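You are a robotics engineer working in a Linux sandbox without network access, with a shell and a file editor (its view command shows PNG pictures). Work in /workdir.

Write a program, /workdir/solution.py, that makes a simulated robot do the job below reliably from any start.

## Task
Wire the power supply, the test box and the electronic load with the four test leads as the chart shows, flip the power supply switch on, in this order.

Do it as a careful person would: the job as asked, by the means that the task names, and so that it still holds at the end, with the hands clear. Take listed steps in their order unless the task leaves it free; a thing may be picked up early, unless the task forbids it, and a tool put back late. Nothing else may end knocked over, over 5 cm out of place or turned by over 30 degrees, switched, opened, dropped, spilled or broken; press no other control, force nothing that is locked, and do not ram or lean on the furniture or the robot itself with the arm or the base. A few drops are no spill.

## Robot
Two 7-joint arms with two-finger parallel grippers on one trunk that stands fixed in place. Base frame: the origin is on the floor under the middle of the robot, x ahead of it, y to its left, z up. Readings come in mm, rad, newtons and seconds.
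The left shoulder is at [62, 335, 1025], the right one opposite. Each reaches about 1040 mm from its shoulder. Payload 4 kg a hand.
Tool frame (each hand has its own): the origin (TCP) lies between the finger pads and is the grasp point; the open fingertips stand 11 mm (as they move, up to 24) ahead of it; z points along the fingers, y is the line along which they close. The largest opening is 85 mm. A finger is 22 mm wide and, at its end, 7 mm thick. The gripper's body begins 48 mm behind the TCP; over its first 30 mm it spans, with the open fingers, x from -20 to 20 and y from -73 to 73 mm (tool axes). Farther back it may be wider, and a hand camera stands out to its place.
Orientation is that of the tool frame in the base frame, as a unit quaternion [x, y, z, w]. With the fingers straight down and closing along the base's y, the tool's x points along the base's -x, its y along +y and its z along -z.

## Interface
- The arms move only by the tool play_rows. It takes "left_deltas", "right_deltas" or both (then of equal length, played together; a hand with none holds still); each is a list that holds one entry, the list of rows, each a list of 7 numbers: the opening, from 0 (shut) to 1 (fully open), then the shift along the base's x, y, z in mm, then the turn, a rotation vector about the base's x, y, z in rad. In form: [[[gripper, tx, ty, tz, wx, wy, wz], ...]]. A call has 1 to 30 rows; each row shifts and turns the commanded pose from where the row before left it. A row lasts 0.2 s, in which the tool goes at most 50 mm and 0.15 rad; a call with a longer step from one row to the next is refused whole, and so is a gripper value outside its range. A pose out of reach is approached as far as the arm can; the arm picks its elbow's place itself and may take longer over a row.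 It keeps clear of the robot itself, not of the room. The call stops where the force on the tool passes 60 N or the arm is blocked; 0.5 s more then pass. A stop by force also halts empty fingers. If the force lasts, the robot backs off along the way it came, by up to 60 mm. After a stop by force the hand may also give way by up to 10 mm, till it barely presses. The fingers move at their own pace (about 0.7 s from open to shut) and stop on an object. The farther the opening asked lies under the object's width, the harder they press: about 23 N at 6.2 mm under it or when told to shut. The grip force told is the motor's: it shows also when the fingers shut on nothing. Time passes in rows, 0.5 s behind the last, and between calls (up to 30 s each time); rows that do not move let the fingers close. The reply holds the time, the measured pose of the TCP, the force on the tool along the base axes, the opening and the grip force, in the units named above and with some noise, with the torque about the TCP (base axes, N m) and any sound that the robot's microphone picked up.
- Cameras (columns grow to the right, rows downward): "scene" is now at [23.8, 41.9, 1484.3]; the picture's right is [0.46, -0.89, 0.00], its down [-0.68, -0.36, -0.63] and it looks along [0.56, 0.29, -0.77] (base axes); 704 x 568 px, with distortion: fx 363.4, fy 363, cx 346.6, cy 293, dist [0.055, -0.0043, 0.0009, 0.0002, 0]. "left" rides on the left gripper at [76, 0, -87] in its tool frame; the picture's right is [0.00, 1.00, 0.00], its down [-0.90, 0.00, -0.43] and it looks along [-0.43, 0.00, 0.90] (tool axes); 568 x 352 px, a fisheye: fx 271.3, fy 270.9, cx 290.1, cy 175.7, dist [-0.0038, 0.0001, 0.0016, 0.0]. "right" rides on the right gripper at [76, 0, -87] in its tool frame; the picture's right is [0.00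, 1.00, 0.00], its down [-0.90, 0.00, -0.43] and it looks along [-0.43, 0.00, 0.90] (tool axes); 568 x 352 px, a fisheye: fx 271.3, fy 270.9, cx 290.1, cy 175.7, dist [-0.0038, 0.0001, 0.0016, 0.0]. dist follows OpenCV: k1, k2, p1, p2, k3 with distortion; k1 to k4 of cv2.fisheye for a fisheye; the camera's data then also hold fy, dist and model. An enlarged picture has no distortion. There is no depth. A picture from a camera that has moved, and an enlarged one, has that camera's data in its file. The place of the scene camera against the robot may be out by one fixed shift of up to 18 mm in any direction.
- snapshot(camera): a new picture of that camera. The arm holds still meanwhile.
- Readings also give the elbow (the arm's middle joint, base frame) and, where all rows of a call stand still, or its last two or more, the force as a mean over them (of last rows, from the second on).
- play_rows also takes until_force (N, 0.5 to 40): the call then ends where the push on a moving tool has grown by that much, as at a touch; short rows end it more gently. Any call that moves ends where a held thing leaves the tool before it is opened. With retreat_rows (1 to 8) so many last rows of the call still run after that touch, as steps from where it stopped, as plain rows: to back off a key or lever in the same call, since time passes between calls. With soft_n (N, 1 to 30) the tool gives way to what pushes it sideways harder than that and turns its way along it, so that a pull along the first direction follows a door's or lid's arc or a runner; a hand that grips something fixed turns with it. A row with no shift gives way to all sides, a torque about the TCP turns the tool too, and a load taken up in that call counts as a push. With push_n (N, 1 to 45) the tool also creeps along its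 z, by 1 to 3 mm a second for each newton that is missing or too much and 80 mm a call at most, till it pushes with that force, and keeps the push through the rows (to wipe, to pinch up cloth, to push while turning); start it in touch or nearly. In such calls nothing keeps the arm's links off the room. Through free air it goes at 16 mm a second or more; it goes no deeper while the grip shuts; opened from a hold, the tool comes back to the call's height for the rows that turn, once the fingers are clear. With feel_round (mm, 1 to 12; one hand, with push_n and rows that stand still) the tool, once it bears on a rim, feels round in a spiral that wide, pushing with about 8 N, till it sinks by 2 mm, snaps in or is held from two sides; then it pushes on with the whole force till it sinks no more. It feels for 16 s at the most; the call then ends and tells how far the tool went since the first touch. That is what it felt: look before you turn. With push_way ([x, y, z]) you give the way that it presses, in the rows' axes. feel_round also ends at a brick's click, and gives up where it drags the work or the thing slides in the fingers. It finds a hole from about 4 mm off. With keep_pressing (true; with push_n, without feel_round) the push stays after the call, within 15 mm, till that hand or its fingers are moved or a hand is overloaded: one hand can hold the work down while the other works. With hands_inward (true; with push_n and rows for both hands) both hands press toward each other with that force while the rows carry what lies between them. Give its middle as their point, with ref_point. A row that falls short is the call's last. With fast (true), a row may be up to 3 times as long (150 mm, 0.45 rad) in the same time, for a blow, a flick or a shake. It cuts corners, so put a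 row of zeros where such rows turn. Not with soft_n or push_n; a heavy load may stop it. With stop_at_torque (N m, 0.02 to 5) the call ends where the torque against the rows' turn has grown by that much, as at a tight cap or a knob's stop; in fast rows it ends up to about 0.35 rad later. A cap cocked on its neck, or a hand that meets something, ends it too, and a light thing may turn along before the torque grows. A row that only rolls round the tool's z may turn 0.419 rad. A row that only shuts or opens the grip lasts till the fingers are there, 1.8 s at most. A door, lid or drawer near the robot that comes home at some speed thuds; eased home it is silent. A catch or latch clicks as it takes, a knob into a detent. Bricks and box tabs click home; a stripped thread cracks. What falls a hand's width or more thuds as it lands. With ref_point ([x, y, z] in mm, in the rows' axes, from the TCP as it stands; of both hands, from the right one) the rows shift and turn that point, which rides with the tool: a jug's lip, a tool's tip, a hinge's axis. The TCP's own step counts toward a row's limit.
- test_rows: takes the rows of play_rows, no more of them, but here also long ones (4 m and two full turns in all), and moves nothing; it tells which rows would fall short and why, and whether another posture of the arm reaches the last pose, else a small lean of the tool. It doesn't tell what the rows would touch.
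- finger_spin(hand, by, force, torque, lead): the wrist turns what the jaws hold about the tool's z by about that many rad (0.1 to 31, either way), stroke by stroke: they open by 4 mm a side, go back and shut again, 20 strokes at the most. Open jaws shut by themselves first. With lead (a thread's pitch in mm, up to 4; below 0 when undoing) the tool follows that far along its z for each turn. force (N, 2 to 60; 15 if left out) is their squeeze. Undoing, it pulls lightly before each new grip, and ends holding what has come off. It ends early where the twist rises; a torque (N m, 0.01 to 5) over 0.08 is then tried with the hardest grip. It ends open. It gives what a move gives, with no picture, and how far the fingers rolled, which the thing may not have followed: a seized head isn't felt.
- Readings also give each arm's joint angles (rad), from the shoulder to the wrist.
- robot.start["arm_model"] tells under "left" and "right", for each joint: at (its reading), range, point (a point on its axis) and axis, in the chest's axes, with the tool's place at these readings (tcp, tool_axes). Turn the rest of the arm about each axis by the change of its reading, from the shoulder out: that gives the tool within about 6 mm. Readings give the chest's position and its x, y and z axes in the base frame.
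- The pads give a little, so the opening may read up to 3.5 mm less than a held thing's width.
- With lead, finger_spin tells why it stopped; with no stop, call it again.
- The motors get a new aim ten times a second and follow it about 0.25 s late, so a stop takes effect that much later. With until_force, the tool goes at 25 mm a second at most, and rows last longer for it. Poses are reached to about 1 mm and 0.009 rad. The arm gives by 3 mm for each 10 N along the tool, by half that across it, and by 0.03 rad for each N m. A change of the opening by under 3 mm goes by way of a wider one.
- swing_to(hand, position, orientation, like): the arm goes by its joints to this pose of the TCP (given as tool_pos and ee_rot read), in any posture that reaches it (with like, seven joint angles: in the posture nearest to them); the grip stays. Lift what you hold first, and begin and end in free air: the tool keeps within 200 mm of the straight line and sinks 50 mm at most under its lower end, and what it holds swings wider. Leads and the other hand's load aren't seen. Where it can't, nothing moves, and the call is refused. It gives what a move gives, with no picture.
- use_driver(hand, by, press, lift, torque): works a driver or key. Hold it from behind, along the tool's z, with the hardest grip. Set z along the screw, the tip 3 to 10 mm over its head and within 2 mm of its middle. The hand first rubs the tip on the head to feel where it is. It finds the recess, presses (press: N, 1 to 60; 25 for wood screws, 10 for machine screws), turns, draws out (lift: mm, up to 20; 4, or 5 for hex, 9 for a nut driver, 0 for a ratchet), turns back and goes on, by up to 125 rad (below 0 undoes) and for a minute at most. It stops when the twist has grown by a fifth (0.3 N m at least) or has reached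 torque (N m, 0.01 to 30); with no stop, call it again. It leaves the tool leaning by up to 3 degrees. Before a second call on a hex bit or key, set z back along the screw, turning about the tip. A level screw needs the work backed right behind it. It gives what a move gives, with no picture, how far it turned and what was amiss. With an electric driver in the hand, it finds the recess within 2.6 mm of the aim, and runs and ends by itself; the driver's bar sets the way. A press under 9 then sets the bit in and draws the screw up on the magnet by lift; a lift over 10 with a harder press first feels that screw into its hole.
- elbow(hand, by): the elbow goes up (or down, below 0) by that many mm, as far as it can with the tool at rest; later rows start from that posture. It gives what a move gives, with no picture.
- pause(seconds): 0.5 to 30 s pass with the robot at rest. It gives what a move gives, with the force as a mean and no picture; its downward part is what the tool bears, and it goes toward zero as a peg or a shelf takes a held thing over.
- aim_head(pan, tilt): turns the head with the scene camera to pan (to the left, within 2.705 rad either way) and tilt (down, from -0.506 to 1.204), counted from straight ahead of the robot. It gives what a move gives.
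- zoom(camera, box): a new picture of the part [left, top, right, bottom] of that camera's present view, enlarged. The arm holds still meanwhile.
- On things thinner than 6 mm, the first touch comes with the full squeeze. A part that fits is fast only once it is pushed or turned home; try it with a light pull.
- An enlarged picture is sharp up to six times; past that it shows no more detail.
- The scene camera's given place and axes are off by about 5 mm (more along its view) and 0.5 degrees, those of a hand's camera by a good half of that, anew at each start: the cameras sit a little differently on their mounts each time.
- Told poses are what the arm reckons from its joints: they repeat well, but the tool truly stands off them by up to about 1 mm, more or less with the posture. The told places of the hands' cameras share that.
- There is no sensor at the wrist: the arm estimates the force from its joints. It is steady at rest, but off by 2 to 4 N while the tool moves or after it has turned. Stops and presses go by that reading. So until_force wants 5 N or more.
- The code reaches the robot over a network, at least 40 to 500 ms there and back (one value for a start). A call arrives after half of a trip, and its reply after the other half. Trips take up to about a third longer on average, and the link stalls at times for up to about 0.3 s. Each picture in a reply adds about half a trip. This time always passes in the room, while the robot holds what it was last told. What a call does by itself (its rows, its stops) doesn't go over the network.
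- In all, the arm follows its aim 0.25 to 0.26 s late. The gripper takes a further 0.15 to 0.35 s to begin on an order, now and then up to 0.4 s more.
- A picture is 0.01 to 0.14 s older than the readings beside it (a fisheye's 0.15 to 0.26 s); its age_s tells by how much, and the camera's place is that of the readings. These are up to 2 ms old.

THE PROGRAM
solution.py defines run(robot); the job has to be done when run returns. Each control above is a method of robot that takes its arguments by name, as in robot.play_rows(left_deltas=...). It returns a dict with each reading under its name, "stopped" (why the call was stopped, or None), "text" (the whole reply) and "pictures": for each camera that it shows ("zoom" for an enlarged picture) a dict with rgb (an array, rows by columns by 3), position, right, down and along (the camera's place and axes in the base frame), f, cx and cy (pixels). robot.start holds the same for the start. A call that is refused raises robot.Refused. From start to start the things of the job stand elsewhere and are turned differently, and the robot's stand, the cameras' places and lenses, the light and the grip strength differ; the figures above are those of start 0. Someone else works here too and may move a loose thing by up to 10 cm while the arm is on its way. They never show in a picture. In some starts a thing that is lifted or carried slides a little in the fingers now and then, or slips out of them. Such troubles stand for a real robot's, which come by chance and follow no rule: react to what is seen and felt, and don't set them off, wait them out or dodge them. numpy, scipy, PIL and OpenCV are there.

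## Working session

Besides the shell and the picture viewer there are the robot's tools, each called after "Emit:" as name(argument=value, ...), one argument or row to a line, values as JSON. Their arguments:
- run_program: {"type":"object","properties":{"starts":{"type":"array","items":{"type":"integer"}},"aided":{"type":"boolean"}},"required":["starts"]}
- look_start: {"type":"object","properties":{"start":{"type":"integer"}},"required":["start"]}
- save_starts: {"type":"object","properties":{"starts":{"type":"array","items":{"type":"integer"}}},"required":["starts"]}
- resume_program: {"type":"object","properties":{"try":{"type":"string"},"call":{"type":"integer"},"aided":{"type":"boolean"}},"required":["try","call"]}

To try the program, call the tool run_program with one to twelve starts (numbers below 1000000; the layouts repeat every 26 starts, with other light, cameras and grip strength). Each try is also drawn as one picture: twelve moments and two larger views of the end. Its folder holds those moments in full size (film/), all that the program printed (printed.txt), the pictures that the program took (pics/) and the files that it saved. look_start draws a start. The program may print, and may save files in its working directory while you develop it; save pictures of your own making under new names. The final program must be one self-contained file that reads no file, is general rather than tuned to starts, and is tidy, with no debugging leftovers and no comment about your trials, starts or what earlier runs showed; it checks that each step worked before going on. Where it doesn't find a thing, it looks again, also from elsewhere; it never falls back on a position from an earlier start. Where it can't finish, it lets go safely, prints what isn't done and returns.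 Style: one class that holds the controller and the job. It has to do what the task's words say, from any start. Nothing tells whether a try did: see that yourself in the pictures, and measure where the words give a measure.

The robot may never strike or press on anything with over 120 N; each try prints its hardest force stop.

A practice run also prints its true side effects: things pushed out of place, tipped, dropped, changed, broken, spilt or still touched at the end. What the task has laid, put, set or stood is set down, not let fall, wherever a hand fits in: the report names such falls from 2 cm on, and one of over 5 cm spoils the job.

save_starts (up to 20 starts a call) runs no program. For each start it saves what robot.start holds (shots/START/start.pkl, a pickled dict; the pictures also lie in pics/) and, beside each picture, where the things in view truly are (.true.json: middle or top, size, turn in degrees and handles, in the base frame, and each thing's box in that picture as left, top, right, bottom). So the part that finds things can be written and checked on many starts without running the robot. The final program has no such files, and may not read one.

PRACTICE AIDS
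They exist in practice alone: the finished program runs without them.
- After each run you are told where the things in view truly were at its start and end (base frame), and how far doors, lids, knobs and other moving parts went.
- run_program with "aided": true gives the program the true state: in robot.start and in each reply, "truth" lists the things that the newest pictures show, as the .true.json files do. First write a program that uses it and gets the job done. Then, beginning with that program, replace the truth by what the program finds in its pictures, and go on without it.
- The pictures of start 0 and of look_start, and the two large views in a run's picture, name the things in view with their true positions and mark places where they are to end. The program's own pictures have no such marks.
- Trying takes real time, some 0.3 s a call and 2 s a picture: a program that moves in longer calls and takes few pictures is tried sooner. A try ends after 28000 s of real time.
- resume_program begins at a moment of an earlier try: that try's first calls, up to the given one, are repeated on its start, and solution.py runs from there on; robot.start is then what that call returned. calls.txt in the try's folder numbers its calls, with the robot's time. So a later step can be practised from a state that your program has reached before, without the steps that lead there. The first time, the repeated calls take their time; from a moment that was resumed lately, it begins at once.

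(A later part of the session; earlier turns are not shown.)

```bash
cd /workdir && cat src/p2_job.py | head -c 29000
```

```text
WELL_HELD = SimpleNamespace(front=HOLD @ tool_axes(0, TILT), way=tool_axes(0, TILT)[0])  # in the tool's axes


def hand_points(opening):
    """Points that fill the gripper, in the tool's axes."""
    depths, thick = [-100, -78, -50, -30, -14, 23], [40, 20, 20, 18, 11, 11]
    wide = [40, 68, 68, opening / 2 + 35, opening / 2 + 14, opening / 2 + 7]
    return np.array([[i * np.interp(z, depths, thick), j * np.interp(z, depths, wide), z]
                     for z in np.linspace(-100, 23, 25) for i in (-1, 0, 1) for j in np.linspace(-1, 1, 9)])


def clear_of(panels, seated, points, margin):
    """Whether all points stay out of the instruments' housings, and out of and from under the seated plugs."""
    blocks = [(name, first, last, 0, height - SOCKET_HEIGHT) for name, (first, last, height) in HOUSINGS.items()]
    blocks += [(SOCKETS[s][0], SOCKETS[s][1] - PLUG_RADIUS, SOCKETS[s][1] + PLUG_RADIUS, BARREL + BOOT, PLUG_RADIUS)
               for s in seated]
    for name, first, last, out, top in blocks:
        deep, left, up = ((points - panels[name].origin) @ level_axes(panels[name].yaw)).T
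        if np.any((first - margin < -left) & (-left < last + margin) & (deep > -out - margin) & (up < top + margin)):
            return False
    return True


def cable_course(sockets, loose, bend, panels):
    """Points along a lead, as it should come to lie with plugs in these sockets and its bend drawn from its place."""
    mouths = [socket_point(panels, socket, out=65) for socket in sockets]
    if loose:
        bend = mouths[0] + (bend - mouths[0]) * min(1.0, 150 / np.linalg.norm(bend - mouths[0]))
        corners = [bend, loose[0].front - (BARREL + BOOT) * loose[0].way]
    else:
        across, middle = mouths[1] - mouths[0], np.mean(mouths, 0)
        back = unit(unit(bend - middle) + unit(mouths[0] - socket_point(panels, sockets[0])))
        bend = middle + back * np.sqrt(max(140 ** 2 - across @ across / 4, 0))
        corners = [bend - 20 * unit(across), bend + 20 * unit(across), mouths[1], socket_point(panels, sockets[1])]
    corners = np.array([socket_point(panels, sockets[0]), mouths[0], *corners])
    return np.linspace(corners[:-1], corners[1:], 20).reshape(-1, 3)


def plan_moves(plugs, wiring, seated, panels):
    """Pairs (plug, socket) that leave each lead untwisted, in the order in which the fewest plugs get covered."""
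    moves, bends = [], {}
    for colour in {plug.colour for plug in plugs}:
        loose = [plug for plug in plugs if plug.colour == colour]
        way = unit(sum(plug.way for plug in loose) + 0.5 * level_axes(panels["box"].yaw)[:, 0])
        loose.sort(key=lambda plug: plug.front @ np.cross(way, UP))
        moves += zip(loose, [socket for socket in wiring[colour] if socket not in seated])
        bends[colour] = np.mean([plug.front - 190 * plug.way for plug in loose], 0)

    def cost(order):
        total, courses = 0.0, {}
        for number, (plug, socket) in enumerate(order):
            gaps = [np.linalg.norm((course - plug.front + 8 * plug.way)[:, :2], axis=1).min()
                    for colour, course in courses.items() if colour != plug.colour]
            total += sum(np.exp(-(gap / 32) ** 2) for gap in gaps) + plug.awkward * (1 - 0.1 * number)
            total += sum(min(1.0, length / 10) for colour, length in plug.clutter.items() if colour not in courses)
            loose = [p for p, _ in order[number + 1:] if p.colour == plug.colour]
            done = [s for s in wiring[plug.colour] if s in seated or s in [s for _, s in order[:number + 1]]]
            if len(done) + len(loose) == 2:
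                courses[plug.colour] = cable_course(done, loose, bends[plug.colour], panels)
            total += np.linalg.norm(plug.front - socket_point(panels, socket)) * (len(order) - number) / 20000
        return total

    return min(itertools.permutations(moves), key=cost)


class WiringJob:
    """Controls the robot and does the job, with one hand at a time."""

    def __init__(self, robot):
        self.robot = robot
        self.now = robot.start
        self.hand = "left"
        self.openings = {hand: self.now[hand + "_grip_width"] for hand in SIDE}
        self.cameras = {name: make_view(picture) for name, picture in robot.start["pictures"].items()}
        for hand in SIDE:
            position, axes = self.pose(hand)
            camera = self.cameras[hand]
            camera.place, camera.axes = (camera.place - position) @ axes, axes.T @ camera.axes
        self.mounts = {name: np.zeros(6) for name in self.cameras}
        self.surveys = {}
        self.panels, self.wiring = {}, {}
        self.heading = self.now["head pan, tilt"][0]
        self.seated = set()
        self.last_seen = {}
        self.snapped = self.popped = False
        self.put_back = None

    # Readings and motion

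    def pose(self, hand=None):
        hand = hand or self.hand
        return np.array(self.now[hand + "_tool_pos"]), Rotation.from_quat(self.now[hand + "_ee_rot"]).as_matrix()

    def force(self):
        return np.array(self.now[self.hand + "_force"])

    def width(self):
        return self.now[self.hand + "_grip_width"]

    def play(self, rows, **options):
        self.now = self.robot.play_rows(**{self.hand + "_deltas": [rows]}, **options)
        sounds = "".join(line for line in self.now["text"].splitlines() if line.startswith("heard"))
        self.snapped |= "snap" in sounds
        self.popped |= "pop" in sounds

    def step(self, shift, turn=np.zeros(3), pace=40.0, **options):
        """Shifts and turns the hand's aim evenly; tells whether the move ran to its end."""
        count = int(np.ceil(max(np.linalg.norm(shift) / pace, np.linalg.norm(turn) / 0.12, 1e-3)))
        grip = min(self.openings[self.hand] / FULL_OPENING, 1.0)
        rows = [[grip, *(np.r_[shift, turn] / count).tolist()]] * count + [[grip] + [0.0] * 6]
        for first in range(0, len(rows), 30):
            self.play(rows[first:first + 30], **options)
            if self.now["stopped"]:
                return False
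        return True

    def reach(self, position, axes=None, **options):
        here, turned = self.pose()
        turn = np.zeros(3) if axes is None else Rotation.from_matrix(axes @ turned.T).as_rotvec()
        return self.step(position - here, turn, **options)

    def move(self, position, axes=None, **options):
        """Takes the hand to a pose through free air."""
        for _ in range(2):
            if not self.reach(position, axes, **options):
                raise Failed(f"the {self.hand} arm was stopped: {self.now['stopped']}")
            here, turned = self.pose()
            askew = 0 if axes is None else Rotation.from_matrix(axes @ turned.T).magnitude()
            if np.linalg.norm(here - position) < 3 and askew < 0.03:
                return
        raise Failed(f"the {self.hand} hand cannot get to {np.round(position)}")

    def grip(self, opening):
        """Opens or shuts the fingers and waits for them."""
        self.openings[self.hand] = opening
        self.play([[opening / FULL_OPENING] + [0.0] * 6] * 5)

    def rise(self, height):
        """Lifts the hand straight up to at least that height over the sockets."""
        lack = self.panels["box"].origin[2] + height - self.pose()[0][2]
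        if lack > 2:
            self.step(lack * UP, pace=30)

    def shoulder(self, hand):
        return np.array(self.now["chest position"]) + self.robot.start["arm_model"][hand]["point"][1]

    def park(self):
        """Takes the hand up and aside, out of the other hand's way and the head's view."""
        if self.panels:
            self.rise(130)
        place = self.shoulder(self.hand) + level_axes(self.heading + SIDE[self.hand] * 0.26) @ [340, 0, 10]
        self.reach(place, tool_axes(self.heading, TILT) if self.hand in self.surveys else None, pace=45)

    def flip_wrist(self):
        """Swings the parked arm into the posture in which the hand can turn a quarter turn either way."""
        mirrored = [-1.2, 0.5, -1.4, 2.0, -2.4, -0.85, -0.6]
        self.now = self.robot.swing_to(hand=self.hand, position=self.pose()[0].tolist(), like=mirrored,
                                       orientation=Rotation.from_matrix(tool_axes(self.heading, TILT)).as_quat().tolist())

    # Pictures

    def zoom(self, camera, pixel, half):
        """An enlarged view of so many pixels around a pixel."""
        size = np.array(self.cameras[camera].rgb.shape[1::-1])
        half = np.minimum(half, size.min() / 2)
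        pixel = np.clip(pixel, half, size - half)
        reply = self.robot.zoom(camera=camera, box=[int(v) for v in np.r_[pixel - half, pixel + half]])
        return make_view(reply["pictures"]["zoom"])

    def look(self, point, half, raw=False):
        """The hand camera's enlarged view of so many mm around a point."""
        position, axes = self.pose()
        camera = self.cameras[self.hand]
        camera = SimpleNamespace(**{**vars(camera), "place": position + axes @ camera.place, "axes": axes @ camera.axes})
        camera = remounted(camera, self.mounts[self.hand])
        view = self.zoom(self.hand, project(camera, point), half * scale_at(camera, point))
        return view if raw else remounted(view, self.mounts[self.hand])

    def face(self, point, distance, yaw, tilt, slope=-0.16):
        """Takes the hand's camera to that distance from a point, with the point clear of the fingers."""
        axes, camera = tool_axes(yaw, tilt), self.cameras[self.hand]
        self.rise(70)
        self.move(point - axes @ (camera.place + distance * camera.axes @ unit(np.array([0, slope, 1]))), axes)

    # Finding the instruments and reading the chart

    def find_bench(self):
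        """Finds the instruments and reads the chart with the head's camera."""
        pan, tilt = self.now["head pan, tilt"]
        for turn, nod in ((0, 0), (0, -0.25), (0.4, 0), (-0.4, 0), (0.9, -0.1), (-0.9, -0.1)):
            if turn or nod:
                self.now = self.robot.aim_head(pan=pan + turn, tilt=tilt + nod)
            scene = make_view(self.robot.snapshot(camera="scene")["pictures"]["scene"])
            if not self.panels:
                self.find_instruments(scene)
            if self.panels and not self.wiring:
                self.find_wiring(scene)
            if self.wiring:
                self.heading = self.panels["box"].yaw
                return
        raise Failed("the chart cannot be read" if self.panels else "the instruments are not to be seen")

    def find_instruments(self, scene):
        half = 0.42 * scene.focal[0]
        for offset in ((0, 0), (-1, 0), (1, 0), (0, -1), (0, 1)):
            view = self.zoom("scene", scene.centre + half * np.array(offset), half)
            panels = find_panels(view, 2 * SOCKET_RADIUS * view.focal[0] / 950)
            if panels:
                middle = panel_point(panels["box"], 85)
                view = self.zoom("scene", project(scene, middle), 260 * scale_at(scene, middle))
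                panels = {**panels, **find_panels(view, 2 * SOCKET_RADIUS * scale_at(view, middle))}
            if len(panels) == len(HOUSINGS):
                self.panels = panels
                return

    def find_wiring(self, scene):
        middle = panel_point(self.panels["box"], 85, out=-200, up=210)
        for half in (240, 320):
            view = self.zoom("scene", project(scene, middle), half * scale_at(scene, middle))
            for diameter in (17, 13, 22):
                self.wiring = read_chart(view, diameter * scale_at(view, middle))
                if self.wiring:
                    return

    def find_box(self):
        """Corrects the head's rough measure of the instruments with the hand's camera."""
        middle = panel_point(self.panels["box"], 85)
        for distance, tilt in ((290, TILT), (250, 1.5 * TILT), (330, 1.5 * TILT)):
            self.face(middle, distance, self.heading, tilt)
            view = self.look(middle, 150)
            found = find_panels(view, 2 * SOCKET_RADIUS * scale_at(view, middle))
            if found:
                offset = found["box"].origin - self.panels["box"].origin
                self.panels = {name: SimpleNamespace(origin=panel.origin + offset, yaw=panel.yaw)
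                               for name, panel in self.panels.items()}
                return
        raise Failed("the hand's camera does not find the test box")

    def feel_height(self, instrument):
        """The height of the sockets, from a light touch on an instrument's lid."""
        panel, lid = self.panels[instrument], HOUSINGS[instrument][2] - SOCKET_HEIGHT
        self.openings[self.hand] = NARROW_OPENING
        self.rise(lid + FINGER_DROP + 30)
        self.move(panel_point(panel, 20, out=-25, up=lid + FINGER_DROP + 30), tool_axes(panel.yaw, TILT))
        self.step(-16 * UP, pace=10)
        if self.step(-28 * UP, pace=2, until_force=6):
            raise Failed(f"the lid of the {instrument} is not where it was seen")
        height = self.pose()[0][2] - FINGER_DROP - lid
        self.step(30 * UP)
        return height

    def survey(self, instrument):
        """Calibrates the hand's camera on the sockets of an instrument and the test box, and measures these."""
        if not self.surveys:
            self.find_box()
        near = [socket_point(self.panels, s) for s, socket in enumerate(SOCKETS) if socket[0] == instrument]
        middle = (np.mean(near, 0) + panel_point(self.panels["box"], 85)) / 2
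        sightings = []
        for number, (yaw, tilt) in enumerate(np.radians([(0, 8), (35, 22), (0, 33), (-35, 22), (-15, 15), (15, 28)])):
            self.face(middle, 245, self.heading + yaw, tilt)
            view = self.look(middle, 135, raw=True)
            pixels = sight_sockets(remounted(view, self.mounts[self.hand]), self.panels)
            sightings += [(view, socket, pixel) for socket, pixel in pixels.items()]
            counts = [sum(SOCKETS[s][0] == name for _, s, _ in sightings) for name in (instrument, "box")]
            if number >= 3 and min(counts) >= 4:
                break
        if min(counts) >= 2:
            self.panels = calibrate(sightings, self.panels, middle[2], 30)[0]
            panels, mount, misfit = calibrate(sightings, self.panels, self.feel_height(instrument), 0.1)
            if misfit < 0.8:
                self.panels = self.surveys[self.hand] = panels
                self.mounts[self.hand] = mount
                return
        raise Failed(f"the sockets of the {instrument} and the test box cannot be measured")

    def take_over(self, instrument):
        """Makes the hand that is nearest to an instrument the working one."""
        hand = min(SIDE, key=lambda h: np.linalg.norm(self.shoulder(h) - self.panels[instrument].origin))
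        if hand != self.hand:
            self.park()
            self.hand = hand
        if hand not in self.surveys:
            self.flip_wrist()
        self.panels = self.surveys.get(hand, self.panels)

    # Finding and picking up plugs

    def on_table(self, point):
        """The point's place at the height of a lying plug's axis."""
        return np.r_[point[:2], self.panels["box"].origin[2] - SOCKET_HEIGHT + PLUG_RADIUS]

    def can_grip(self, plug):
        """Whether the hand can be turned to a plug and finds room round its barrel."""
        points = plug.front - level_axes(plug.yaw) @ HOLD + hand_points(NARROW_OPENING) @ tool_axes(plug.yaw, TILT).T
        return abs(wrap(plug.yaw - self.heading)) < 1.75 and clear_of(self.panels, self.seated, points, 0)

    def see_plugs(self, centre, yaw, half, colours):
        """The loose plugs of these colours that the hand's camera sees on the table around centre."""
        view = self.look(centre, 1.05 * half)
        points, pixels = ground_map(view, centre, yaw, (half, half), 1.0)
        image = pick(cv2.GaussianBlur(view.rgb, (0, 0), 0.35 * scale_at(view, centre)), pixels)
        usable = np.isfinite(image[..., 0]) & (pixels[..., 1] < view.centre[1] + FINGER_EDGE * view.focal[1])
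        for name, panel in self.panels.items():
            deep, left, _ = np.moveaxis((points - panel.origin) @ level_axes(panel.yaw), -1, 0)
            usable &= (deep < -3) | (-left < HOUSINGS[name][0] - 25) | (-left > HOUSINGS[name][1] + 25)
            if name != "box":
                usable &= (-left > HOUSINGS[name][0] - WORK_MARGIN if name == "supply" else
                           -left < HOUSINGS[name][1] + WORK_MARGIN)
        for socket in self.seated:
            ends = project(view, [socket_point(self.panels, socket, out) for out in (0, BARREL)])
            for spot in np.linspace(*on_plane(view, ends, centre, UP), 6):
                usable &= np.linalg.norm(points - spot, axis=-1) > 11
        masks = colour_masks(image, usable)
        solid = {colour: cv2.morphologyEx((mask > 0.7).astype(np.float32), cv2.MORPH_OPEN, np.ones((3, 3)))
                 for colour, mask in masks.items()}
        along, across = np.meshgrid(np.arange(-BARREL - 4, PIN + 2), np.arange(-20, 21))
        plugs = []
        for colour in colours:
            for score, row, column, turn in find_plugs(masks, colour):
                frame = level_axes(turn)[:2, :2].T
                outline = (patch(-BARREL - 5, 5, 0, 8) @ frame + [row, column])[:, ::-1]
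                if np.nan_to_num(pick(usable.astype(np.float32), outline)).mean() < 0.9:
                    continue
                zone = (np.dstack([along, across]) @ frame + [row, column])[..., ::-1]
                clutter = {c: np.nansum(pick(mask, zone) * ((along < 0) | (abs(across) < 9))
                                        * ((c != colour) | (abs(across) > 9))) / CABLE for c, mask in solid.items()}
                front = centre + level_axes(yaw) @ [row - half, column - half, 0]
                way, sight = level_axes(yaw + turn)[:, 0], front - view.place
                front += way * 0.6 * PLUG_RADIUS * (sight @ way) / sight[2]  # a slanting view stretches the barrel
                plugs.append(SimpleNamespace(colour=colour, score=score, front=front, yaw=yaw + turn, way=way,
                                             clutter=clutter))
                plugs[-1].awkward = not self.can_grip(plugs[-1])
        return plugs

    def find_loose_plugs(self, sockets):
        """Looks down on the table, from several places if need be, for the plugs that these sockets lack."""
        wanted = list(sockets.values())
        home = np.mean([socket_point(self.panels, s, out=130) for s in sockets], 0)
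        known = [p.front - 14 * p.way for colour in set(wanted) for p in self.last_seen.get(colour, [])]
        places = [np.mean(known, 0)] if known else []
        places += [home + level_axes(self.heading) @ [ahead, left, 0] for ahead, left in
                   ((0, 0), (0, -170), (0, 170), (-130, 0), (-130, -170), (-130, 170))]
        plugs = []
        for place in places:
            centre = self.on_table(place)
            try:
                self.face(centre, 360, self.heading, 0.0, slope=-0.26)
            except Failed:
                continue
            for plug in self.see_plugs(centre, self.heading, 165, set(wanted)):
                if all(np.linalg.norm(plug.front - 14 * plug.way - p.front + 14 * p.way) > 10 for p in plugs):
                    plugs.append(plug)
            best = {colour: sorted((p for p in plugs if p.colour == colour), key=lambda p: -p.score)[:wanted.count(colour)]
                    for colour in wanted}
            self.last_seen.update(best)
            if sum(map(len, best.values())) == len(wanted):
                break
        return [plug for colour in set(wanted) for plug in self.last_seen.get(colour, [])]

    def pick_up(self, plug):
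        """Grips a lying plug by its barrel, after a close look at it, and lifts it."""
        self.openings[self.hand] = NARROW_OPENING
        above = plug.front - level_axes(plug.yaw) @ HOLD + 85 * UP
        self.move(above + 30 * UP, tool_axes(plug.yaw, TILT))
        self.move(above)
        seen = self.see_plugs(plug.front - 14 * plug.way, plug.yaw, 50, [plug.colour])
        seen = [p for p in seen if np.linalg.norm(p.front - plug.front) < 10]
        if not seen:
            raise Failed(f"the {plug.colour} plug is no longer where it was")
        plug = seen[0]
        place, axes = plug.front - level_axes(plug.yaw) @ HOLD, tool_axes(plug.yaw, TILT)
        if plug.awkward or sum(plug.clutter.values()) > 8:
            raise Failed(f"the {plug.colour} plug does not lie free")
        self.move(place + 60 * UP, axes)
        if not self.reach(place + 18 * UP, pace=5, until_force=8) or \
                not self.reach(place, pace=4, until_force=8) and self.pose()[0][2] > place[2] + 3:
            raise Failed(f"something lies in the way of the {plug.colour} plug")
        self.put_back = place, axes
        self.grip(0.0)
        if abs(self.width() - 2 * PLUG_RADIUS) > 1.2:
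            raise Failed(f"the fingers did not get the {plug.colour} plug alone")
        self.move(place + (SOCKET_HEIGHT + 5) * UP, pace=15)

    def release(self):
        """Opens the fingers a little and draws them off what they held."""
        self.put_back = None
        self.grip(NARROW_OPENING - 1)
        self.step(-50 * self.pose()[1][:, 2], pace=15)

    def let_go(self):
        """Sets down whatever the fingers hold where it was taken from, and takes the hand off."""
        if self.put_back and self.width() > 2:
            place, axes = self.put_back
            position = self.pose()[0]
            if position[2] > place[2] + 10:
                ahead = level_axes(self.heading)[:, 0]
                self.step(ahead * min(0.0, (place - position) @ ahead), pace=5, until_force=15)
                self.reach(place + (SOCKET_HEIGHT + 5) * UP, axes, pace=25)
                self.reach(place + UP, pace=5, until_force=6)
        self.release()

    # Plugging in

    def approach(self, socket):
        """The heading into a socket and the lean that keeps the hand off the knob."""
        return self.panels[SOCKETS[socket][0]].yaw, np.radians(14) if socket == UNDER_KNOB else 0.0

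    def place_plug(self, held, front, socket, **options):
        """Brings a plug, held at that pose in the tool's axes, to a place, level and pointing into a socket."""
        yaw, lean = self.approach(socket)
        _, left, up = tool_axes(0, TILT, lean) @ held.way
        fix = Rotation.from_euler("zy", [-left, min(up, 0.12)]).as_matrix()
        axes = level_axes(yaw) @ fix @ tool_axes(0, TILT, lean)
        self.move(front - axes @ held.front, axes, **options)
        if abs(self.width() - 2 * PLUG_RADIUS) > 1.5:
            raise Failed("the plug slipped out of the fingers")

    def see_held_plug(self):
        """A view of the held plug, and its pose in the tool's axes as seen there."""
        position, axes = self.pose()
        front = position + axes @ WELL_HELD.front
        view = self.look(front, 34)
        front, way, quality = fit_plug(view, front, axes @ tool_axes(0, TILT).T)
        return view, SimpleNamespace(front=(front - position) @ axes, way=way @ axes, quality=quality)

    def track(self, view, socket, share):
        """Shifts an instrument's place to where a view shows the rim of its socket; returns the socket's pixel."""
        panel, expected = self.panels[SOCKETS[socket][0]], socket_point(self.panels, socket)
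        pixel = socket_pixel(view, expected, panel.yaw, share)
        if pixel is not None:
            panel.origin = panel.origin + on_plane(view, pixel, expected, UP) - expected
        return pixel

    def plug_in(self, socket):
        """Carries the held plug to a socket, finds the hole, pushes the plug home and lets go of it."""
        yaw = self.approach(socket)[0]
        ahead, left, _ = level_axes(yaw).T
        target, plane = socket_point(self.panels, socket), UP
        position, axes = self.pose()
        offset = position + axes @ WELL_HELD.front - target
        if abs(offset @ left) > 12:
            self.move(position - ahead * max(0.0, offset @ ahead + 85), pace=25)
            self.place_plug(WELL_HELD, target - 85 * ahead + 12 * UP, socket, pace=25)
        for sideways, upward in ((0, 0), (0, 0), (0, 1.5), (0, -1.5), (1.5, 0), (-1.5, 0)):
            self.place_plug(WELL_HELD, target - STANDOFF * ahead, socket, pace=15)
            view, held = self.see_held_plug()
            slip, pitch = (tool_axes(0, TILT) @ held.front - HOLD)[0], (tool_axes(0, TILT) @ held.way)[2]
            if held.quality < 0.6 or not -6 < slip < 12 or not -0.33 < pitch < 0.2:
                raise Failed("the plug sits badly in the fingers")
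            pixel = socket_pixel(view, target, yaw, 0.25)
            if pixel is not None:
                target = on_plane(view, pixel, target, plane)
            self.place_plug(held, target - (PIN + 4) * ahead + sideways * left + upward * UP, socket, pace=10)
            self.snapped = False
            self.step(ahead * 19, pace=2, until_force=7)
            gap = self.gap(target, held.front, ahead)
            if gap > PIN - 5:
                target, plane = target - (gap - PIN) * ahead, ahead
            elif self.push_home(target, held, ahead):
                return self.release()
            self.step(ahead * (self.gap(target, held.front, ahead) - PIN - 12), pace=8)
        raise Failed("the plug does not find its socket")

    def gap(self, target, point, ahead):
        """How far a point that rides with the tool is in front of a target."""
        position, axes = self.pose()
        return (target - position - axes @ point) @ ahead

    def push_home(self, target, held, ahead):
        """Pushes a plug till it snaps in and bottoms, too lightly to shift the instrument; tells whether it is in."""
        rest = self.force() @ ahead
        for push in [4.0] + [2.0] * 8:
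            self.step(push * ahead)
            pressure = rest - self.force() @ ahead
            if pressure > (8.5 if self.snapped else 14.5) or self.gap(target, FINGER_CORNER, ahead) < 1:
                break
        self.step(-GIVE * max(pressure, 0.0) * ahead)
        return self.snapped or pressure > 5 and self.gap(target, held.front, ahead) < 3.5

    def see_socket(self, socket):
        """How far the plug in a socket stands out; None if there is no plug."""
        yaw = self.approach(socket)[0]
        for turn in (0.0, 0.25, -0.25):
            self.face(socket_point(self.panels, socket, out=20), 190, yaw + turn, TILT, slope=-0.06)
            view = self.look(socket_point(self.panels, socket, out=20), 36)
            self.track(view, socket, 0.3)
            gap, quality = plug_in_socket(view, socket_point(self.panels, socket), yaw)
            if quality > 0.5:
                return gap
            if self.track(view, socket, 0.8) is not None:
                break
        return None

    def confirm(self, socket):
        """Notes whether a socket has its plug; one that stands out is gripped again and pushed home."""
        yaw, lean = self.approach(socket)
        ahead, axes = level_axes(yaw)[:, 0], tool_axes(yaw, TILT, lean)
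        self.seated.discard(socket)
        for _ in range(3):
            gap = self.see_socket(socket)
            if gap is None:
                return
            if gap < 2.8:
                return self.seated.add(socket)
            target = socket_point(self.panels, socket)
            place = target - (gap + 2) * ahead - axes @ WELL_HELD.front
            self.openings[self.hand] = NARROW_OPENING - 1
            self.move(place - 45 * axes[:, 2], axes)
            if self.reach(place, pace=5, until_force=8):
                self.grip(0.0)
                self.snapped = False
                self.push_home(target, WELL_HELD, ahead)
            self.release()
        raise Failed("a plug is stuck half way in its socket")

    def wire(self, instrument):
        """Plugs in both ends of the leads that join an instrument to the test box."""
        leads = {c: ends for c, ends in self.wiring.items() if any(SOCKETS[e][0] == instrument for e in ends)}
        sockets = {socket: colour for colour, ends in leads.items() for socket in ends}
        self.take_over(instrument)
        self.survey(instrument)
        for _ in range(14):
            if self.seated >= set(sockets):
                for socket in sorted(sockets):
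                    self.confirm(socket)
            empty = {socket: colour for socket, colour in sockets.items() if socket not in self.seated}
            if not empty:
                return
            moves = plan_moves(self.find_loose_plugs(empty), self.wiring, self.seated, self.panels)
            if not moves:
                raise Failed(f"no loose {' or '.join(set(empty.values()))} plug is to be seen")
            plug, socket = moves[0]
            try:
                self.pick_up(plug)
                self.plug_in(socket)
                self.last_seen[plug.colour] = [p for p i
```

```bash
cd /workdir && cat src/p2_job.py | tail -c +28700; cat src/dev.py; cat tmp/ed.py tmp/t.py tmp/show.py tmp/seq.py tmp/brief.py
```

```text
          if not moves:
                raise Failed(f"no loose {' or '.join(set(empty.values()))} plug is to be seen")
            plug, socket = moves[0]
            try:
                self.pick_up(plug)
                self.plug_in(socket)
                self.last_seen[plug.colour] = [p for p in self.last_seen[plug.colour] if p is not plug]
                self.confirm(socket)
            except Failed as failure:
                print(f"Trying again: {failure}.")
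                self.let_go()
        raise Failed(f"the {instrument} could not be wired")

    # Switching on

    def display_lit(self):
        """Whether the supply's display shows digits that outshine the panel above them."""
        panel = self.panels["supply"]
        self.face(panel_point(panel, 0, up=30), 200, panel.yaw, 1.3 * TILT)
        view = self.look(panel_point(panel, 0, up=40), 45)
        digits, ground = (pick(view.rgb, project(view, [[panel_point(panel, along, up=up) for along in range(-28, 29)]
                                                        for up in ups]))[..., 1] for ups in (range(37, 47), (57, 58)))
        return np.percentile(digits, 90) > 0.8 * np.median(ground)

    def switch_on(self):
        """Presses the "I" half of the supply's rocker with the shut fingers till the display lights up."""
        self.take_over("supply")
        panel = self.panels["supply"]
        ahead, axes = level_axes(panel.yaw)[:, 0], tool_axes(panel.yaw, 1.3 * TILT)
        self.openings[self.hand] = 0.0
        for travel, most in ((24, 8), (25.5, 11), (27, 14)):
            self.rise(130)
            start = panel_point(panel, ROCKER + 7, out=25) - axes @ FINGER_CORNER
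            self.move(start - 90 * axes[:, 2], axes)
            self.move(start, pace=15)
            self.step(travel * ahead, pace=2, until_force=most)
            self.reach(start, pace=12)
            if self.display_lit():
                return
        raise Failed("the supply does not come on")

    def run(self):
        try:
            for self.hand in SIDE:
                self.park()
            self.find_bench()
            for instrument in ("supply", "load"):
                self.wire(instrument)
            self.switch_on()
        except (Failed, self.robot.Refused) as failure:
            print(f"Not done: {failure}.")
            self.let_go()
        self.park()


def run(robot):
    WiringJob(robot).run()


# ---- practice only ----
import pickle, time, traceback
np.set_printoptions(precision=1, suppress=True, linewidth=200)
MODE = "full"
HALF = ()
LOG = open("log.txt", "w")
def log(*a):
    print(*a, file=LOG, flush=True)
class Proxy:
    def __init__(s, robot):
        s.r = robot; s.start = robot.start; s.Refused = robot.Refused; s.n = 0; s.truth = robot.start.get("truth", []); s.t = 0; s.all = {}; s.hist = [(0, s.truth)]
    def __getattr__(s, name):
        def call(**k):
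            rep = getattr(s.r, name)(**k); s.n += 1
            if rep.get("truth") is not None and name in ("zoom", "snapshot"):
                s.truth = rep["truth"]; s.hist.append((s.n, s.truth))
                for t in s.truth:
                    o = s.all.get(t["name"])
                    if o and "screw" not in t["name"] and "plug" not in t["name"] and "lead" not in t["name"] and np.linalg.norm(np.subtract(o["centre"], t["centre"])) > 1.5: log("   !!MOVED #%d" % s.n, t["name"], o["centre"], t["centre"])
                    s.all[t["name"]] = t
            s.t = rep.get("time", s.t)
            extra = [l for l in rep["text"].splitlines() if l.startswith("heard")]
            why = str(rep.get("stopped")).replace("the force on the tool changed by as much as was asked", "touch").split("; the commanded")[0]
            if rep.get("stopped") or extra: log("   #%d" % s.n, why if rep.get("stopped") else "", *extra)
            return rep
        return call
def true_plugs(P, colour=None):
    out = []
    for t in P.truth:
        if t["name"].endswith(" plug") and (colour is None or t["name"].startswith(colour)):
            a = np.radians(t["yaw"] + 90); out.append((np.array(t["centre"]) + 11 * np.array([np.cos(a), np.sin(a), 0]), a, t))
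    return out
_calibrate, _sight, _spix = calibrate, sight_sockets, socket_pixel
def calibrate(s, p, h, d):
    r = _calibrate(s, p, h, d); log("calib n", len(s), "z %.1f" % r[0]["box"].origin[2], "mount", r[1][:3], np.degrees(r[1][3:]).round(2), "misfit %.2f" % r[2]); return r
def sight_sockets(v, p):
    r = _sight(v, p); log("  sighted", list(r)); return r
class Dev(WiringJob):
    def tag(s): return "[#%d t%.0f %s]" % (s.robot.n, s.robot.t, s.hand[0])
    def show_panels(s):
        for n, name, first, deep in (("supply", "power supply", 14, 70), ("box", "test box", 85, 75), ("load", "electronic load", 26, 70)):
            t = s.robot.all.get(name); p = s.panels[n]; e = ""
            if t:
                a = np.radians(t["yaw"] + 90); o = np.array([*t["centre"][:2], 782]) + level_axes(a) @ [-deep, first, 0]
                e = ("err", (p.origin - o) @ level_axes(a), round(np.degrees(wrap(p.yaw - a)), 1))
            log("   ", n, p.origin, round(np.degrees(p.yaw), 1), *e)
    def find_bench(s):
        super().find_bench(); log(s.tag(), "bench", s.wiring); s.show_panels()
    def find_box(s):
        super().find_box(); log(s.tag(), "box"); s.show_panels()
    def flip_wrist(s):
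        super().flip_wrist(); log(s.tag(), "flipped", np.array(s.now[s.hand + "_joint angles"]))
    def survey(s, i):
        super().survey(i); log(s.tag(), "survey", i); s.show_panels()
    def see_plugs(s, centre, yaw, half, colours):
        r = super().see_plugs(centre, yaw, half, colours)
        pickle.dump(dict(centre=centre, yaw=yaw, half=half, colours=colours, mount=s.mounts[s.hand], panels=s.panels, seated=set(s.seated), truth=s.robot.truth), open("see_%03d.pkl" % s.robot.n, "wb"))
        log(s.tag(), "see", centre, half)
        for p in r:
            T = true_plugs(s.robot, p.colour); e = ""
            if T:
                f, a, t = min(T, key=lambda x: np.linalg.norm(x[0] - p.front)); e = ("err", (p.front - f) @ level_axes(a), round(np.degrees(wrap(p.yaw - a))), "tilt", t["tilt"])
            log("     ", p.colour, "%.2f" % p.score, p.front[:2], round(np.degrees(p.yaw)), {c: round(x) for c, x in p.clutter.items() if x > 0.5}, "AWK" * p.awkward, *e)
        return r
    def pick_up(s, plug, *a, **k):
        s.picks += 1
        if s.picks > 12: raise RuntimeError("enough")
        log(s.tag(), "PICK", plug.colour, plug.front[:2]); return super().pick_up(plug, *a, **k)
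    def grip(s, o):
        super().grip(o); log(s.tag(), "grip", o, "->", s.width(), s.now[s.hand + "_grasp_force"], s.pose()[0], s.force())
    def see_held_plug(s):
        v, h = super().see_held_plug(); s.held = h; pos, ax = s.pose(); f = pos + ax @ h.front; e = ""
        pickle.dump(dict(mount=s.mounts[s.hand], pos=pos, axes=ax, panels=s.panels, truth=s.robot.truth, socket=s.cur), open("held_%03d.pkl" % s.robot.n, "wb"))
        T = true_plugs(s.robot)
        if T:
            tf, a, t = min(T, key=lambda x: np.linalg.norm(x[0] - f)); e = ("err", (f - tf) @ level_axes(a), "tilt", t["tilt"])
        w = tool_axes(0, TILT) @ h.way
        log(s.tag(), "held slip", tool_axes(0, TILT) @ h.front - HOLD, "yaw,pitch", np.degrees(w[1:]), "q %.2f" % h.quality, *e)
        return v, h
    cur = None; picks = 0
    def plug_in(s, socket):
        global socket_pixel
        def sp(v, m, y, sh):
            r = _spix(v, m, y, sh); log("      socket", None if r is None else (on_plane(v, r, m, level_axes(y)[:, 0]) - m) @ level_axes(y)); return r
        s.cur = socket; log(s.tag(), "PLUG_IN", socket); socket_pixel = sp
        try: super().plug_in(socket)
        finally: socket_pixel = _spix
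    def push_home(s, target, held, ahead):
        s.watch = (target, held, ahead); s.seq = ["%.1f/%.0f" % (s.gap(target, held.front, ahead), -s.force() @ ahead)]; r = None
        try:
            if s.cur in HALF and s.cur not in s.forced:
                s.forced = s.forced + (s.cur,); r = True
            else: r = super().push_home(target, held, ahead)
            return r
        finally: s.watch = None; log(s.tag(), "push", r, *s.seq)
    forced = ()
    def track(s, view, socket, share):
        o = socket_point(s.panels, socket); r = super().track(view, socket, share); log("      track", share, None if r is None else socket_point(s.panels, socket) - o); return r
    def see_socket(s, socket):
        global plug_in_socket
        keep = plug_in_socket
        def f(v, p, y):
            r = keep(v, p, y); e = ""
            pickle.dump(dict(mount=s.mounts[s.hand], point=p, yaw=y, truth=s.robot.truth, socket=socket), open("sock_%03d.pkl" % s.robot.n, "wb"))
            T = true_plugs(s.robot)
            if T:
                tf, a, t = min(T, key=lambda x: np.linalg.norm(x[0] - p)); e = ("true", (p - tf) @ level_axes(y), t["tilt"])
            log(s.tag(), "SOCKET", socket, "gap %.1f q %.2f" % r, *e); return r
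        plug_in_socket = f
        try: return super().see_socket(socket)
        finally: plug_in_socket = keep
    watch = None
    def step(s, *a, **k):
        r = super().step(*a, **k)
        if s.watch:
            target, held, ahead = s.watch; s.seq.append("%.1f/%.0f%s" % (s.gap(target, held.front, ahead), -s.force() @ ahead, "*" * s.snapped))
        elif "until_force" in k and not r: log("      guarded", s.pose()[0], s.force())
        return r
    def wire(s, instrument):
        if MODE == "switch":
            if instrument == "supply": s.take_over(instrument); s.survey(instrument)
        else: super().wire(instrument)
    def switch_on(s):
        log(s.tag(), "SWITCH")
        try: super().switch_on()
        finally: log(s.tag(), "switch", s.robot.all.get("power supply switch", {}).get("now"))
_print = print
def print(*a, **k):
    _print(*a, **k)
    if "file" not in k: _print(*a, file=LOG, flush=True)
def run(robot):
    P = Proxy(robot); job = Dev(P); t = time.time()
    try: job.run()
    except Exception: traceback.print_exc(file=LOG); LOG.flush(); print("CRASH", traceback.format_exc()[-150:])
    finally: pickle.dump(P.hist, open("hist.pkl", "wb"))
    print("end", job.tag(), sorted(job.seated), "real %.0f" % (time.time() - t))
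def sub(f, a, b):
    s = open(f).read(); assert s.count(a) == 1, (f, a[:60], s.count(a)); open(f, 'w').write(s.replace(a, b))
def between(f, a, b, new):
    s = open(f).read(); i = s.index(a); j = s.index(b, i); open(f, 'w').write(s[:i] + new + s[j:])
p0, p1, p2, dev = ['/workdir/src/' + n for n in ('p0_head.py', 'p1_plug.py', 'p2_job.py', 'dev.py')]
import sys, glob, json, pickle, time, os
import numpy as np, cv2
from types import SimpleNamespace
np.set_printoptions(precision=2, suppress=True, linewidth=170)
src = ''.join(open(f).read() for f in sorted(glob.glob('/workdir/src/p*.py')))
exec(compile(src, 'core', 'exec'))
def mkview(p, mount=np.zeros(6)):
    u, _, vt = np.linalg.svd(np.array([p['right'], p['down'], p['along']], float).T); R = u @ vt
    return SimpleNamespace(rgb=np.asarray(p['rgb'], np.float32), place=np.array(p['position'], float) + R @ mount[:3], axes=R @ Rotation.from_rotvec(mount[3:]).as_matrix(),
        focal=np.array([p['f'], p.get('fy', p['f'])]), centre=np.array([p['cx'], p['cy']]), model=p.get('model'), dist=np.array(p.get('dist', []), float))
def ld(f, mount=np.zeros(6)):
    if f.endswith('.pkl'): return mkview(list(pickle.load(open(f, 'rb'))['pictures'].values())[0], mount)
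    p = json.load(open(f[:-4] + '.json')); p['rgb'] = cv2.imread(f[:-4] + '.png')[..., ::-1].copy(); return mkview(p, mount)
def save(f, rgb): cv2.imwrite(f, np.ascontiguousarray(np.nan_to_num(rgb)[..., ::-1]).clip(0, 255).astype(np.uint8))
def grid(ims, cols):
    h = max(i.shape[0] for i in ims); w = max(i.shape[1] for i in ims)
    ims = [cv2.copyMakeBorder(np.nan_to_num(i).astype(np.float32), 0, h - i.shape[0], 0, w - i.shape[1], 0) for i in ims]
    while len(ims) % cols: ims.append(np.zeros_like(ims[0]))
    return np.vstack([np.hstack(ims[i:i + cols]) for i in range(0, len(ims), cols)])
def picof(run, n):
    calls=[int(l.split()[0]) for l in open(run+'/calls.txt') if l.split()[-1] in ('zoom','snapshot')]
    files=sorted(f for f in glob.glob(run+'/pics/*.png') if not os.path.basename(f).startswith('000_'))
    return files[len(files)-len(calls)+calls.index(n)]
exec(open('/workdir/tmp/t.py').read())
# usage: show.py cols size run:n,n,n run:n ...
cols,size=int(sys.argv[1]),int(sys.argv[2]); ims=[]
for a in sys.argv[3:]:
    r,ns=a.split(':'); r=glob.glob('/workdir/runs/'+r.replace('_','_start'))[0]
    for n in ns.split(','):
        im=cv2.imread(picof(r,int(n)))[...,::-1]; k=size/im.shape[1]; im=cv2.resize(im,None,fx=k,fy=k,interpolation=cv2.INTER_AREA).copy()
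        cv2.putText(im,a.split(':')[0]+' #'+n,(4,16),0,0.5,(255,255,0),1); ims.append(im)
save('/workdir/tmp/a.png',grid(ims,cols))
exec(open('/workdir/tmp/t.py').read())
# overview ground maps: seq.py size run[:first:last] ...
size=int(sys.argv[1]); cols=int(sys.argv[2]); ims=[]
for a in sys.argv[3:]:
    p=a.split(':'); r=glob.glob('/workdir/runs/'+p[0].replace('_','_start'))[0]; row=[]
    for f in sorted(glob.glob(r+'/see_*.pkl')):
        d=pickle.load(open(f,'rb')); n=int(f[-7:-4])
        if d['half']<100: continue
        v=ld(picof(r,n),d['mount']); side='supply' if 'red' in d['colours'] or 'black' in d['colours'] else 'load'
        c=(socket_point(d['panels'],1 if side=='supply' else 7,out=130)+socket_point(d['panels'],2 if side=='supply' else 8,out=130))/2; c[2]=d['centre'][2]
        pts,px=ground_map(v,c,d['yaw'],(160,160),320/size); im=np.nan_to_num(pick(cv2.GaussianBlur(v.rgb,(0,0),.8),px))[::-1,::-1].copy()
        im*=110/np.median(im[im>0]); cv2.putText(im,'%s #%d'%(p[0],n),(4,size-6),0,0.5,(255,255,255),1); row.append(im)
    ims+=row[int(p[1]):int(p[2])] if len(p)>1 else row
save('/workdir/tmp/a.png',grid(ims,cols))
import sys,glob,re
for a in sys.argv[1:]:
  for r in sorted(glob.glob('/workdir/runs/'+(a.replace('_','_start') if '_' in a else a+'_*'))):
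    print('==',r.split('/')[-1]); L=open(r+'/log.txt').read().splitlines(); sock=None
    for l in L:
        show=False
        if 'PLUG_IN' in l: sock=l.split()[-1]
        if any(k in l for k in ('MOVED','Trying','Not done','Traceback','Error','pop','thud','blocked','RELOC','60 N')): show=True
        if ' push ' in l:
            f=[float(x.strip('*').split('/')[1]) for x in l.split('push')[1].split()[1:]]
            show = '*' not in l or max(f)>15.5 or 'True' not in l
        if 'SOCKET' in l:
            m=re.search(r'gap (\S+) q (\S+)',l); show=float(m[1])>2.2 or float(m[2])<0.58
        if 'held slip' in l:
            n=[float(x) for x in re.findall(r'-?\d+\.\d*',l.split('slip')[1])]
            show=abs(n[0])>3 or abs(n[1])>2 or abs(n[2])>2.5 or abs(n[3])>2.5 or abs(n[4])>4 or n[5]<0.65
        if show: print('  s%s'%sock,l.strip()[:170])
```

```bash
cd /workdir && grep -v "every row" runs/017_start114/reach.txt | cut -c1-260; ls runs | tail -30; ls runs/015_start106 | head -50
```

```text
left [[-3.05, 3.05], [-2.2, 2.2], [-3.05, 3.05], [0.03, 2.53], [-3.05, 3.05], [-2.04, 2.04], [-3.05, 3.05]]
left 720 100 yaw 110 | left hand would fall short: row 1 (row 1: joint 4 at its end (1 is at the shoulder); short by 29.0 mm and 0.209 rad; no clear posture reaches the last pose from here; it does with the tool turned by [0.175, -0.454, -0.175] rad about the 
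left 600 -40 yaw 110 | left hand would fall short: row 1 (row 1: joint 4 at its end (1 is at the shoulder); short by 7.0 mm and 0.052 rad; no clear posture reaches the last pose from here; it does with the tool turned by [-0.122, -0.227, -0.07] rad about the b
left 720 -40 yaw -110 | left hand would fall short: row 1 (row 1: joint 4 at its end (1 is at the shoulder); short by 9.0 mm and 0.052 rad; no clear posture reaches the last pose from here; it does with the tool turned by [-0.087, -0.227, 0.087] rad about the 
left 720 -40 yaw 80 | left hand would fall short: row 1 (row 1: joint 4 at its end (1 is at the shoulder); short by 52.0 mm and 0.244 rad; no clear posture reaches the last pose from here; it does with the tool turned by [-0.087, -0.489, -0.175] rad about the 
left 720 -40 yaw 110 | left hand would fall short: row 1 (row 1: joint 4 at its end (1 is at the shoulder); short by 84.0 mm and 0.559 rad; no clear posture reaches the last pose from here; it does with the tool turned by [-0.227, -0.454, -0.122] rad about the
left 600 -110 yaw 80 | left hand would fall short: row 1 (row 1: joint 4 at its end (1 is at the shoulder); short by 16.0 mm and 0.07 rad; no clear posture reaches the last pose from here; it does with the tool turned by [-0.209, -0.14, -0.07] rad about the ba
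left 600 -110 yaw 110 | left hand would fall short: row 1 (row 1: joint 4 at its end (1 is at the shoulder); short by 52.0 mm and 0.349 rad; no clear posture reaches the last pose from here; it does with the tool turned by [-0.227, -0.454, -0.122] rad about th
left 720 -110 yaw -110 | left hand would fall short: row 1 (row 1: joint 4 at its end (1 is at the shoulder); short by 31.0 mm and 0.175 rad; no clear posture reaches the last pose from here; it does with the tool turned by [-0.175, -0.471, 0.175] rad about th
left 720 -110 yaw 40 | left hand would fall short: row 1 (row 1: joint 4 at its end (1 is at the shoulder); short by 34.0 mm and 0.07 rad; no clear posture reaches the last pose from here; it does with the tool turned by [-0.384, -0.314, -0.175] rad about the 
left 720 -110 yaw 80 | left hand would fall short: row 1 (row 1: joint 4 at its end (1 is at the shoulder); short by 90.0 mm and 0.384 rad; no clear posture reaches the last pose from here)
left 720 -110 yaw 110 | left hand would fall short: row 1 (row 1: joint 4 at its end (1 is at the shoulder); short by 118.0 mm and 0.698 rad; no clear posture reaches the last pose from here)
left 725 -110 lean -14 | left hand would fall short: row 1 (row 1: joint 4 at its end (1 is at the shoulder); short by 23.0 mm and 0.017 rad; no clear posture reaches the last pose from here; it does with the tool turned by [-0.175, -0.157, -0.105] rad about t
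right [[-3.05, 3.05], [-2.2, 2.2], [-3.05, 3.05], [0.03, 2.53], [-3.05, 3.05], [-2.04, 2.04], [-3.05, 3.05]]
right 720 -50 yaw -110 | right hand would fall short: row 1 (row 1: joint 4 at its end (1 is at the shoulder); short by 46.0 mm and 0.297 rad; no clear posture reaches the last pose from here; it does with the tool turned by [0.489, -0.175, 0.0] rad about the 
right 720 -50 yaw -80 | right hand would fall short: row 1 (row 1: joint 4 at its end (1 is at the shoulder); short by 9.0 mm and 0.035 rad; no clear posture reaches the last pose from here; it does with the tool turned by [0.209, -0.14, 0.07] rad about the ba
right 600 60 yaw -110 | right hand would fall short: row 1 (row 1: joint 4 at its end (1 is at the shoulder); short by 21.0 mm and 0.122 rad; no clear posture reaches the last pose from here; it does with the tool turned by [0.105, -0.227, 0.07] rad about the 
right 720 60 yaw -110 | right hand would fall short: row 1 (row 1: joint 4 at its end (1 is at the shoulder); short by 99.0 mm and 0.524 rad; no clear posture reaches the last pose from here)
right 720 60 yaw -80 | right hand would fall short: row 1 (row 1: joint 4 at its end (1 is at the shoulder); short by 65.0 mm and 0.244 rad; no clear posture reaches the last pose from here; it does with the tool turned by [0.419, -0.279, 0.122] rad about the 
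right 720 60 yaw 110 | right hand would fall short: row 1 (row 1: joint 4 at its end (1 is at the shoulder); short by 16.0 mm and 0.087 rad; no clear posture reaches the last pose from here; it does with the tool turned by [0.087, -0.227, -0.087] rad about the
012_start2
012_start20
012_start22
012_start4
012_start7
012_start8
012_start9
013_start13
013_start7
013_start8
014_start0
014_start13
014_start20
014_start7
014_start8
014_start9
015_start105
015_start106
015_start107
015_start108
015_start109
015_start110
015_start111
015_start114
015_start115
015_start116
015_start124
015_start126
016_start108
017_start114
calls.txt
film
film.png
held_036.pkl
held_064.pkl
held_093.pkl
hist.pkl
log.txt
pics
printed.txt
see_024.pkl
see_027.pkl
see_052.pkl
see_055.pkl
see_078.pkl
see_080.pkl
see_083.pkl
see_101.pkl
see_103.pkl
see_106.pkl
see_110.pkl
see_112.pkl
see_115.pkl
see_119.pkl
see_121.pkl
see_124.pkl
see_128.pkl
see_130.pkl
see_133.pkl
see_137.pkl
see_139.pkl
see_142.pkl
see_146.pkl
see_148.pkl
see_151.pkl
see_155.pkl
see_157.pkl
see_160.pkl
see_164.pkl
see_166.pkl
see_169.pkl
see_173.pkl
see_175.pkl
see_178.pkl
see_182.pkl
see_184.pkl
sock_050.pkl
sock_076.pkl
solution.py
```

```bash
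cd /workdir && python3 tmp/seq.py 300 5 015_106:0:5 015_110:0:5 015_111:0:5 015_115:0:5 015_116:0:5
```

```text
(no output)
```

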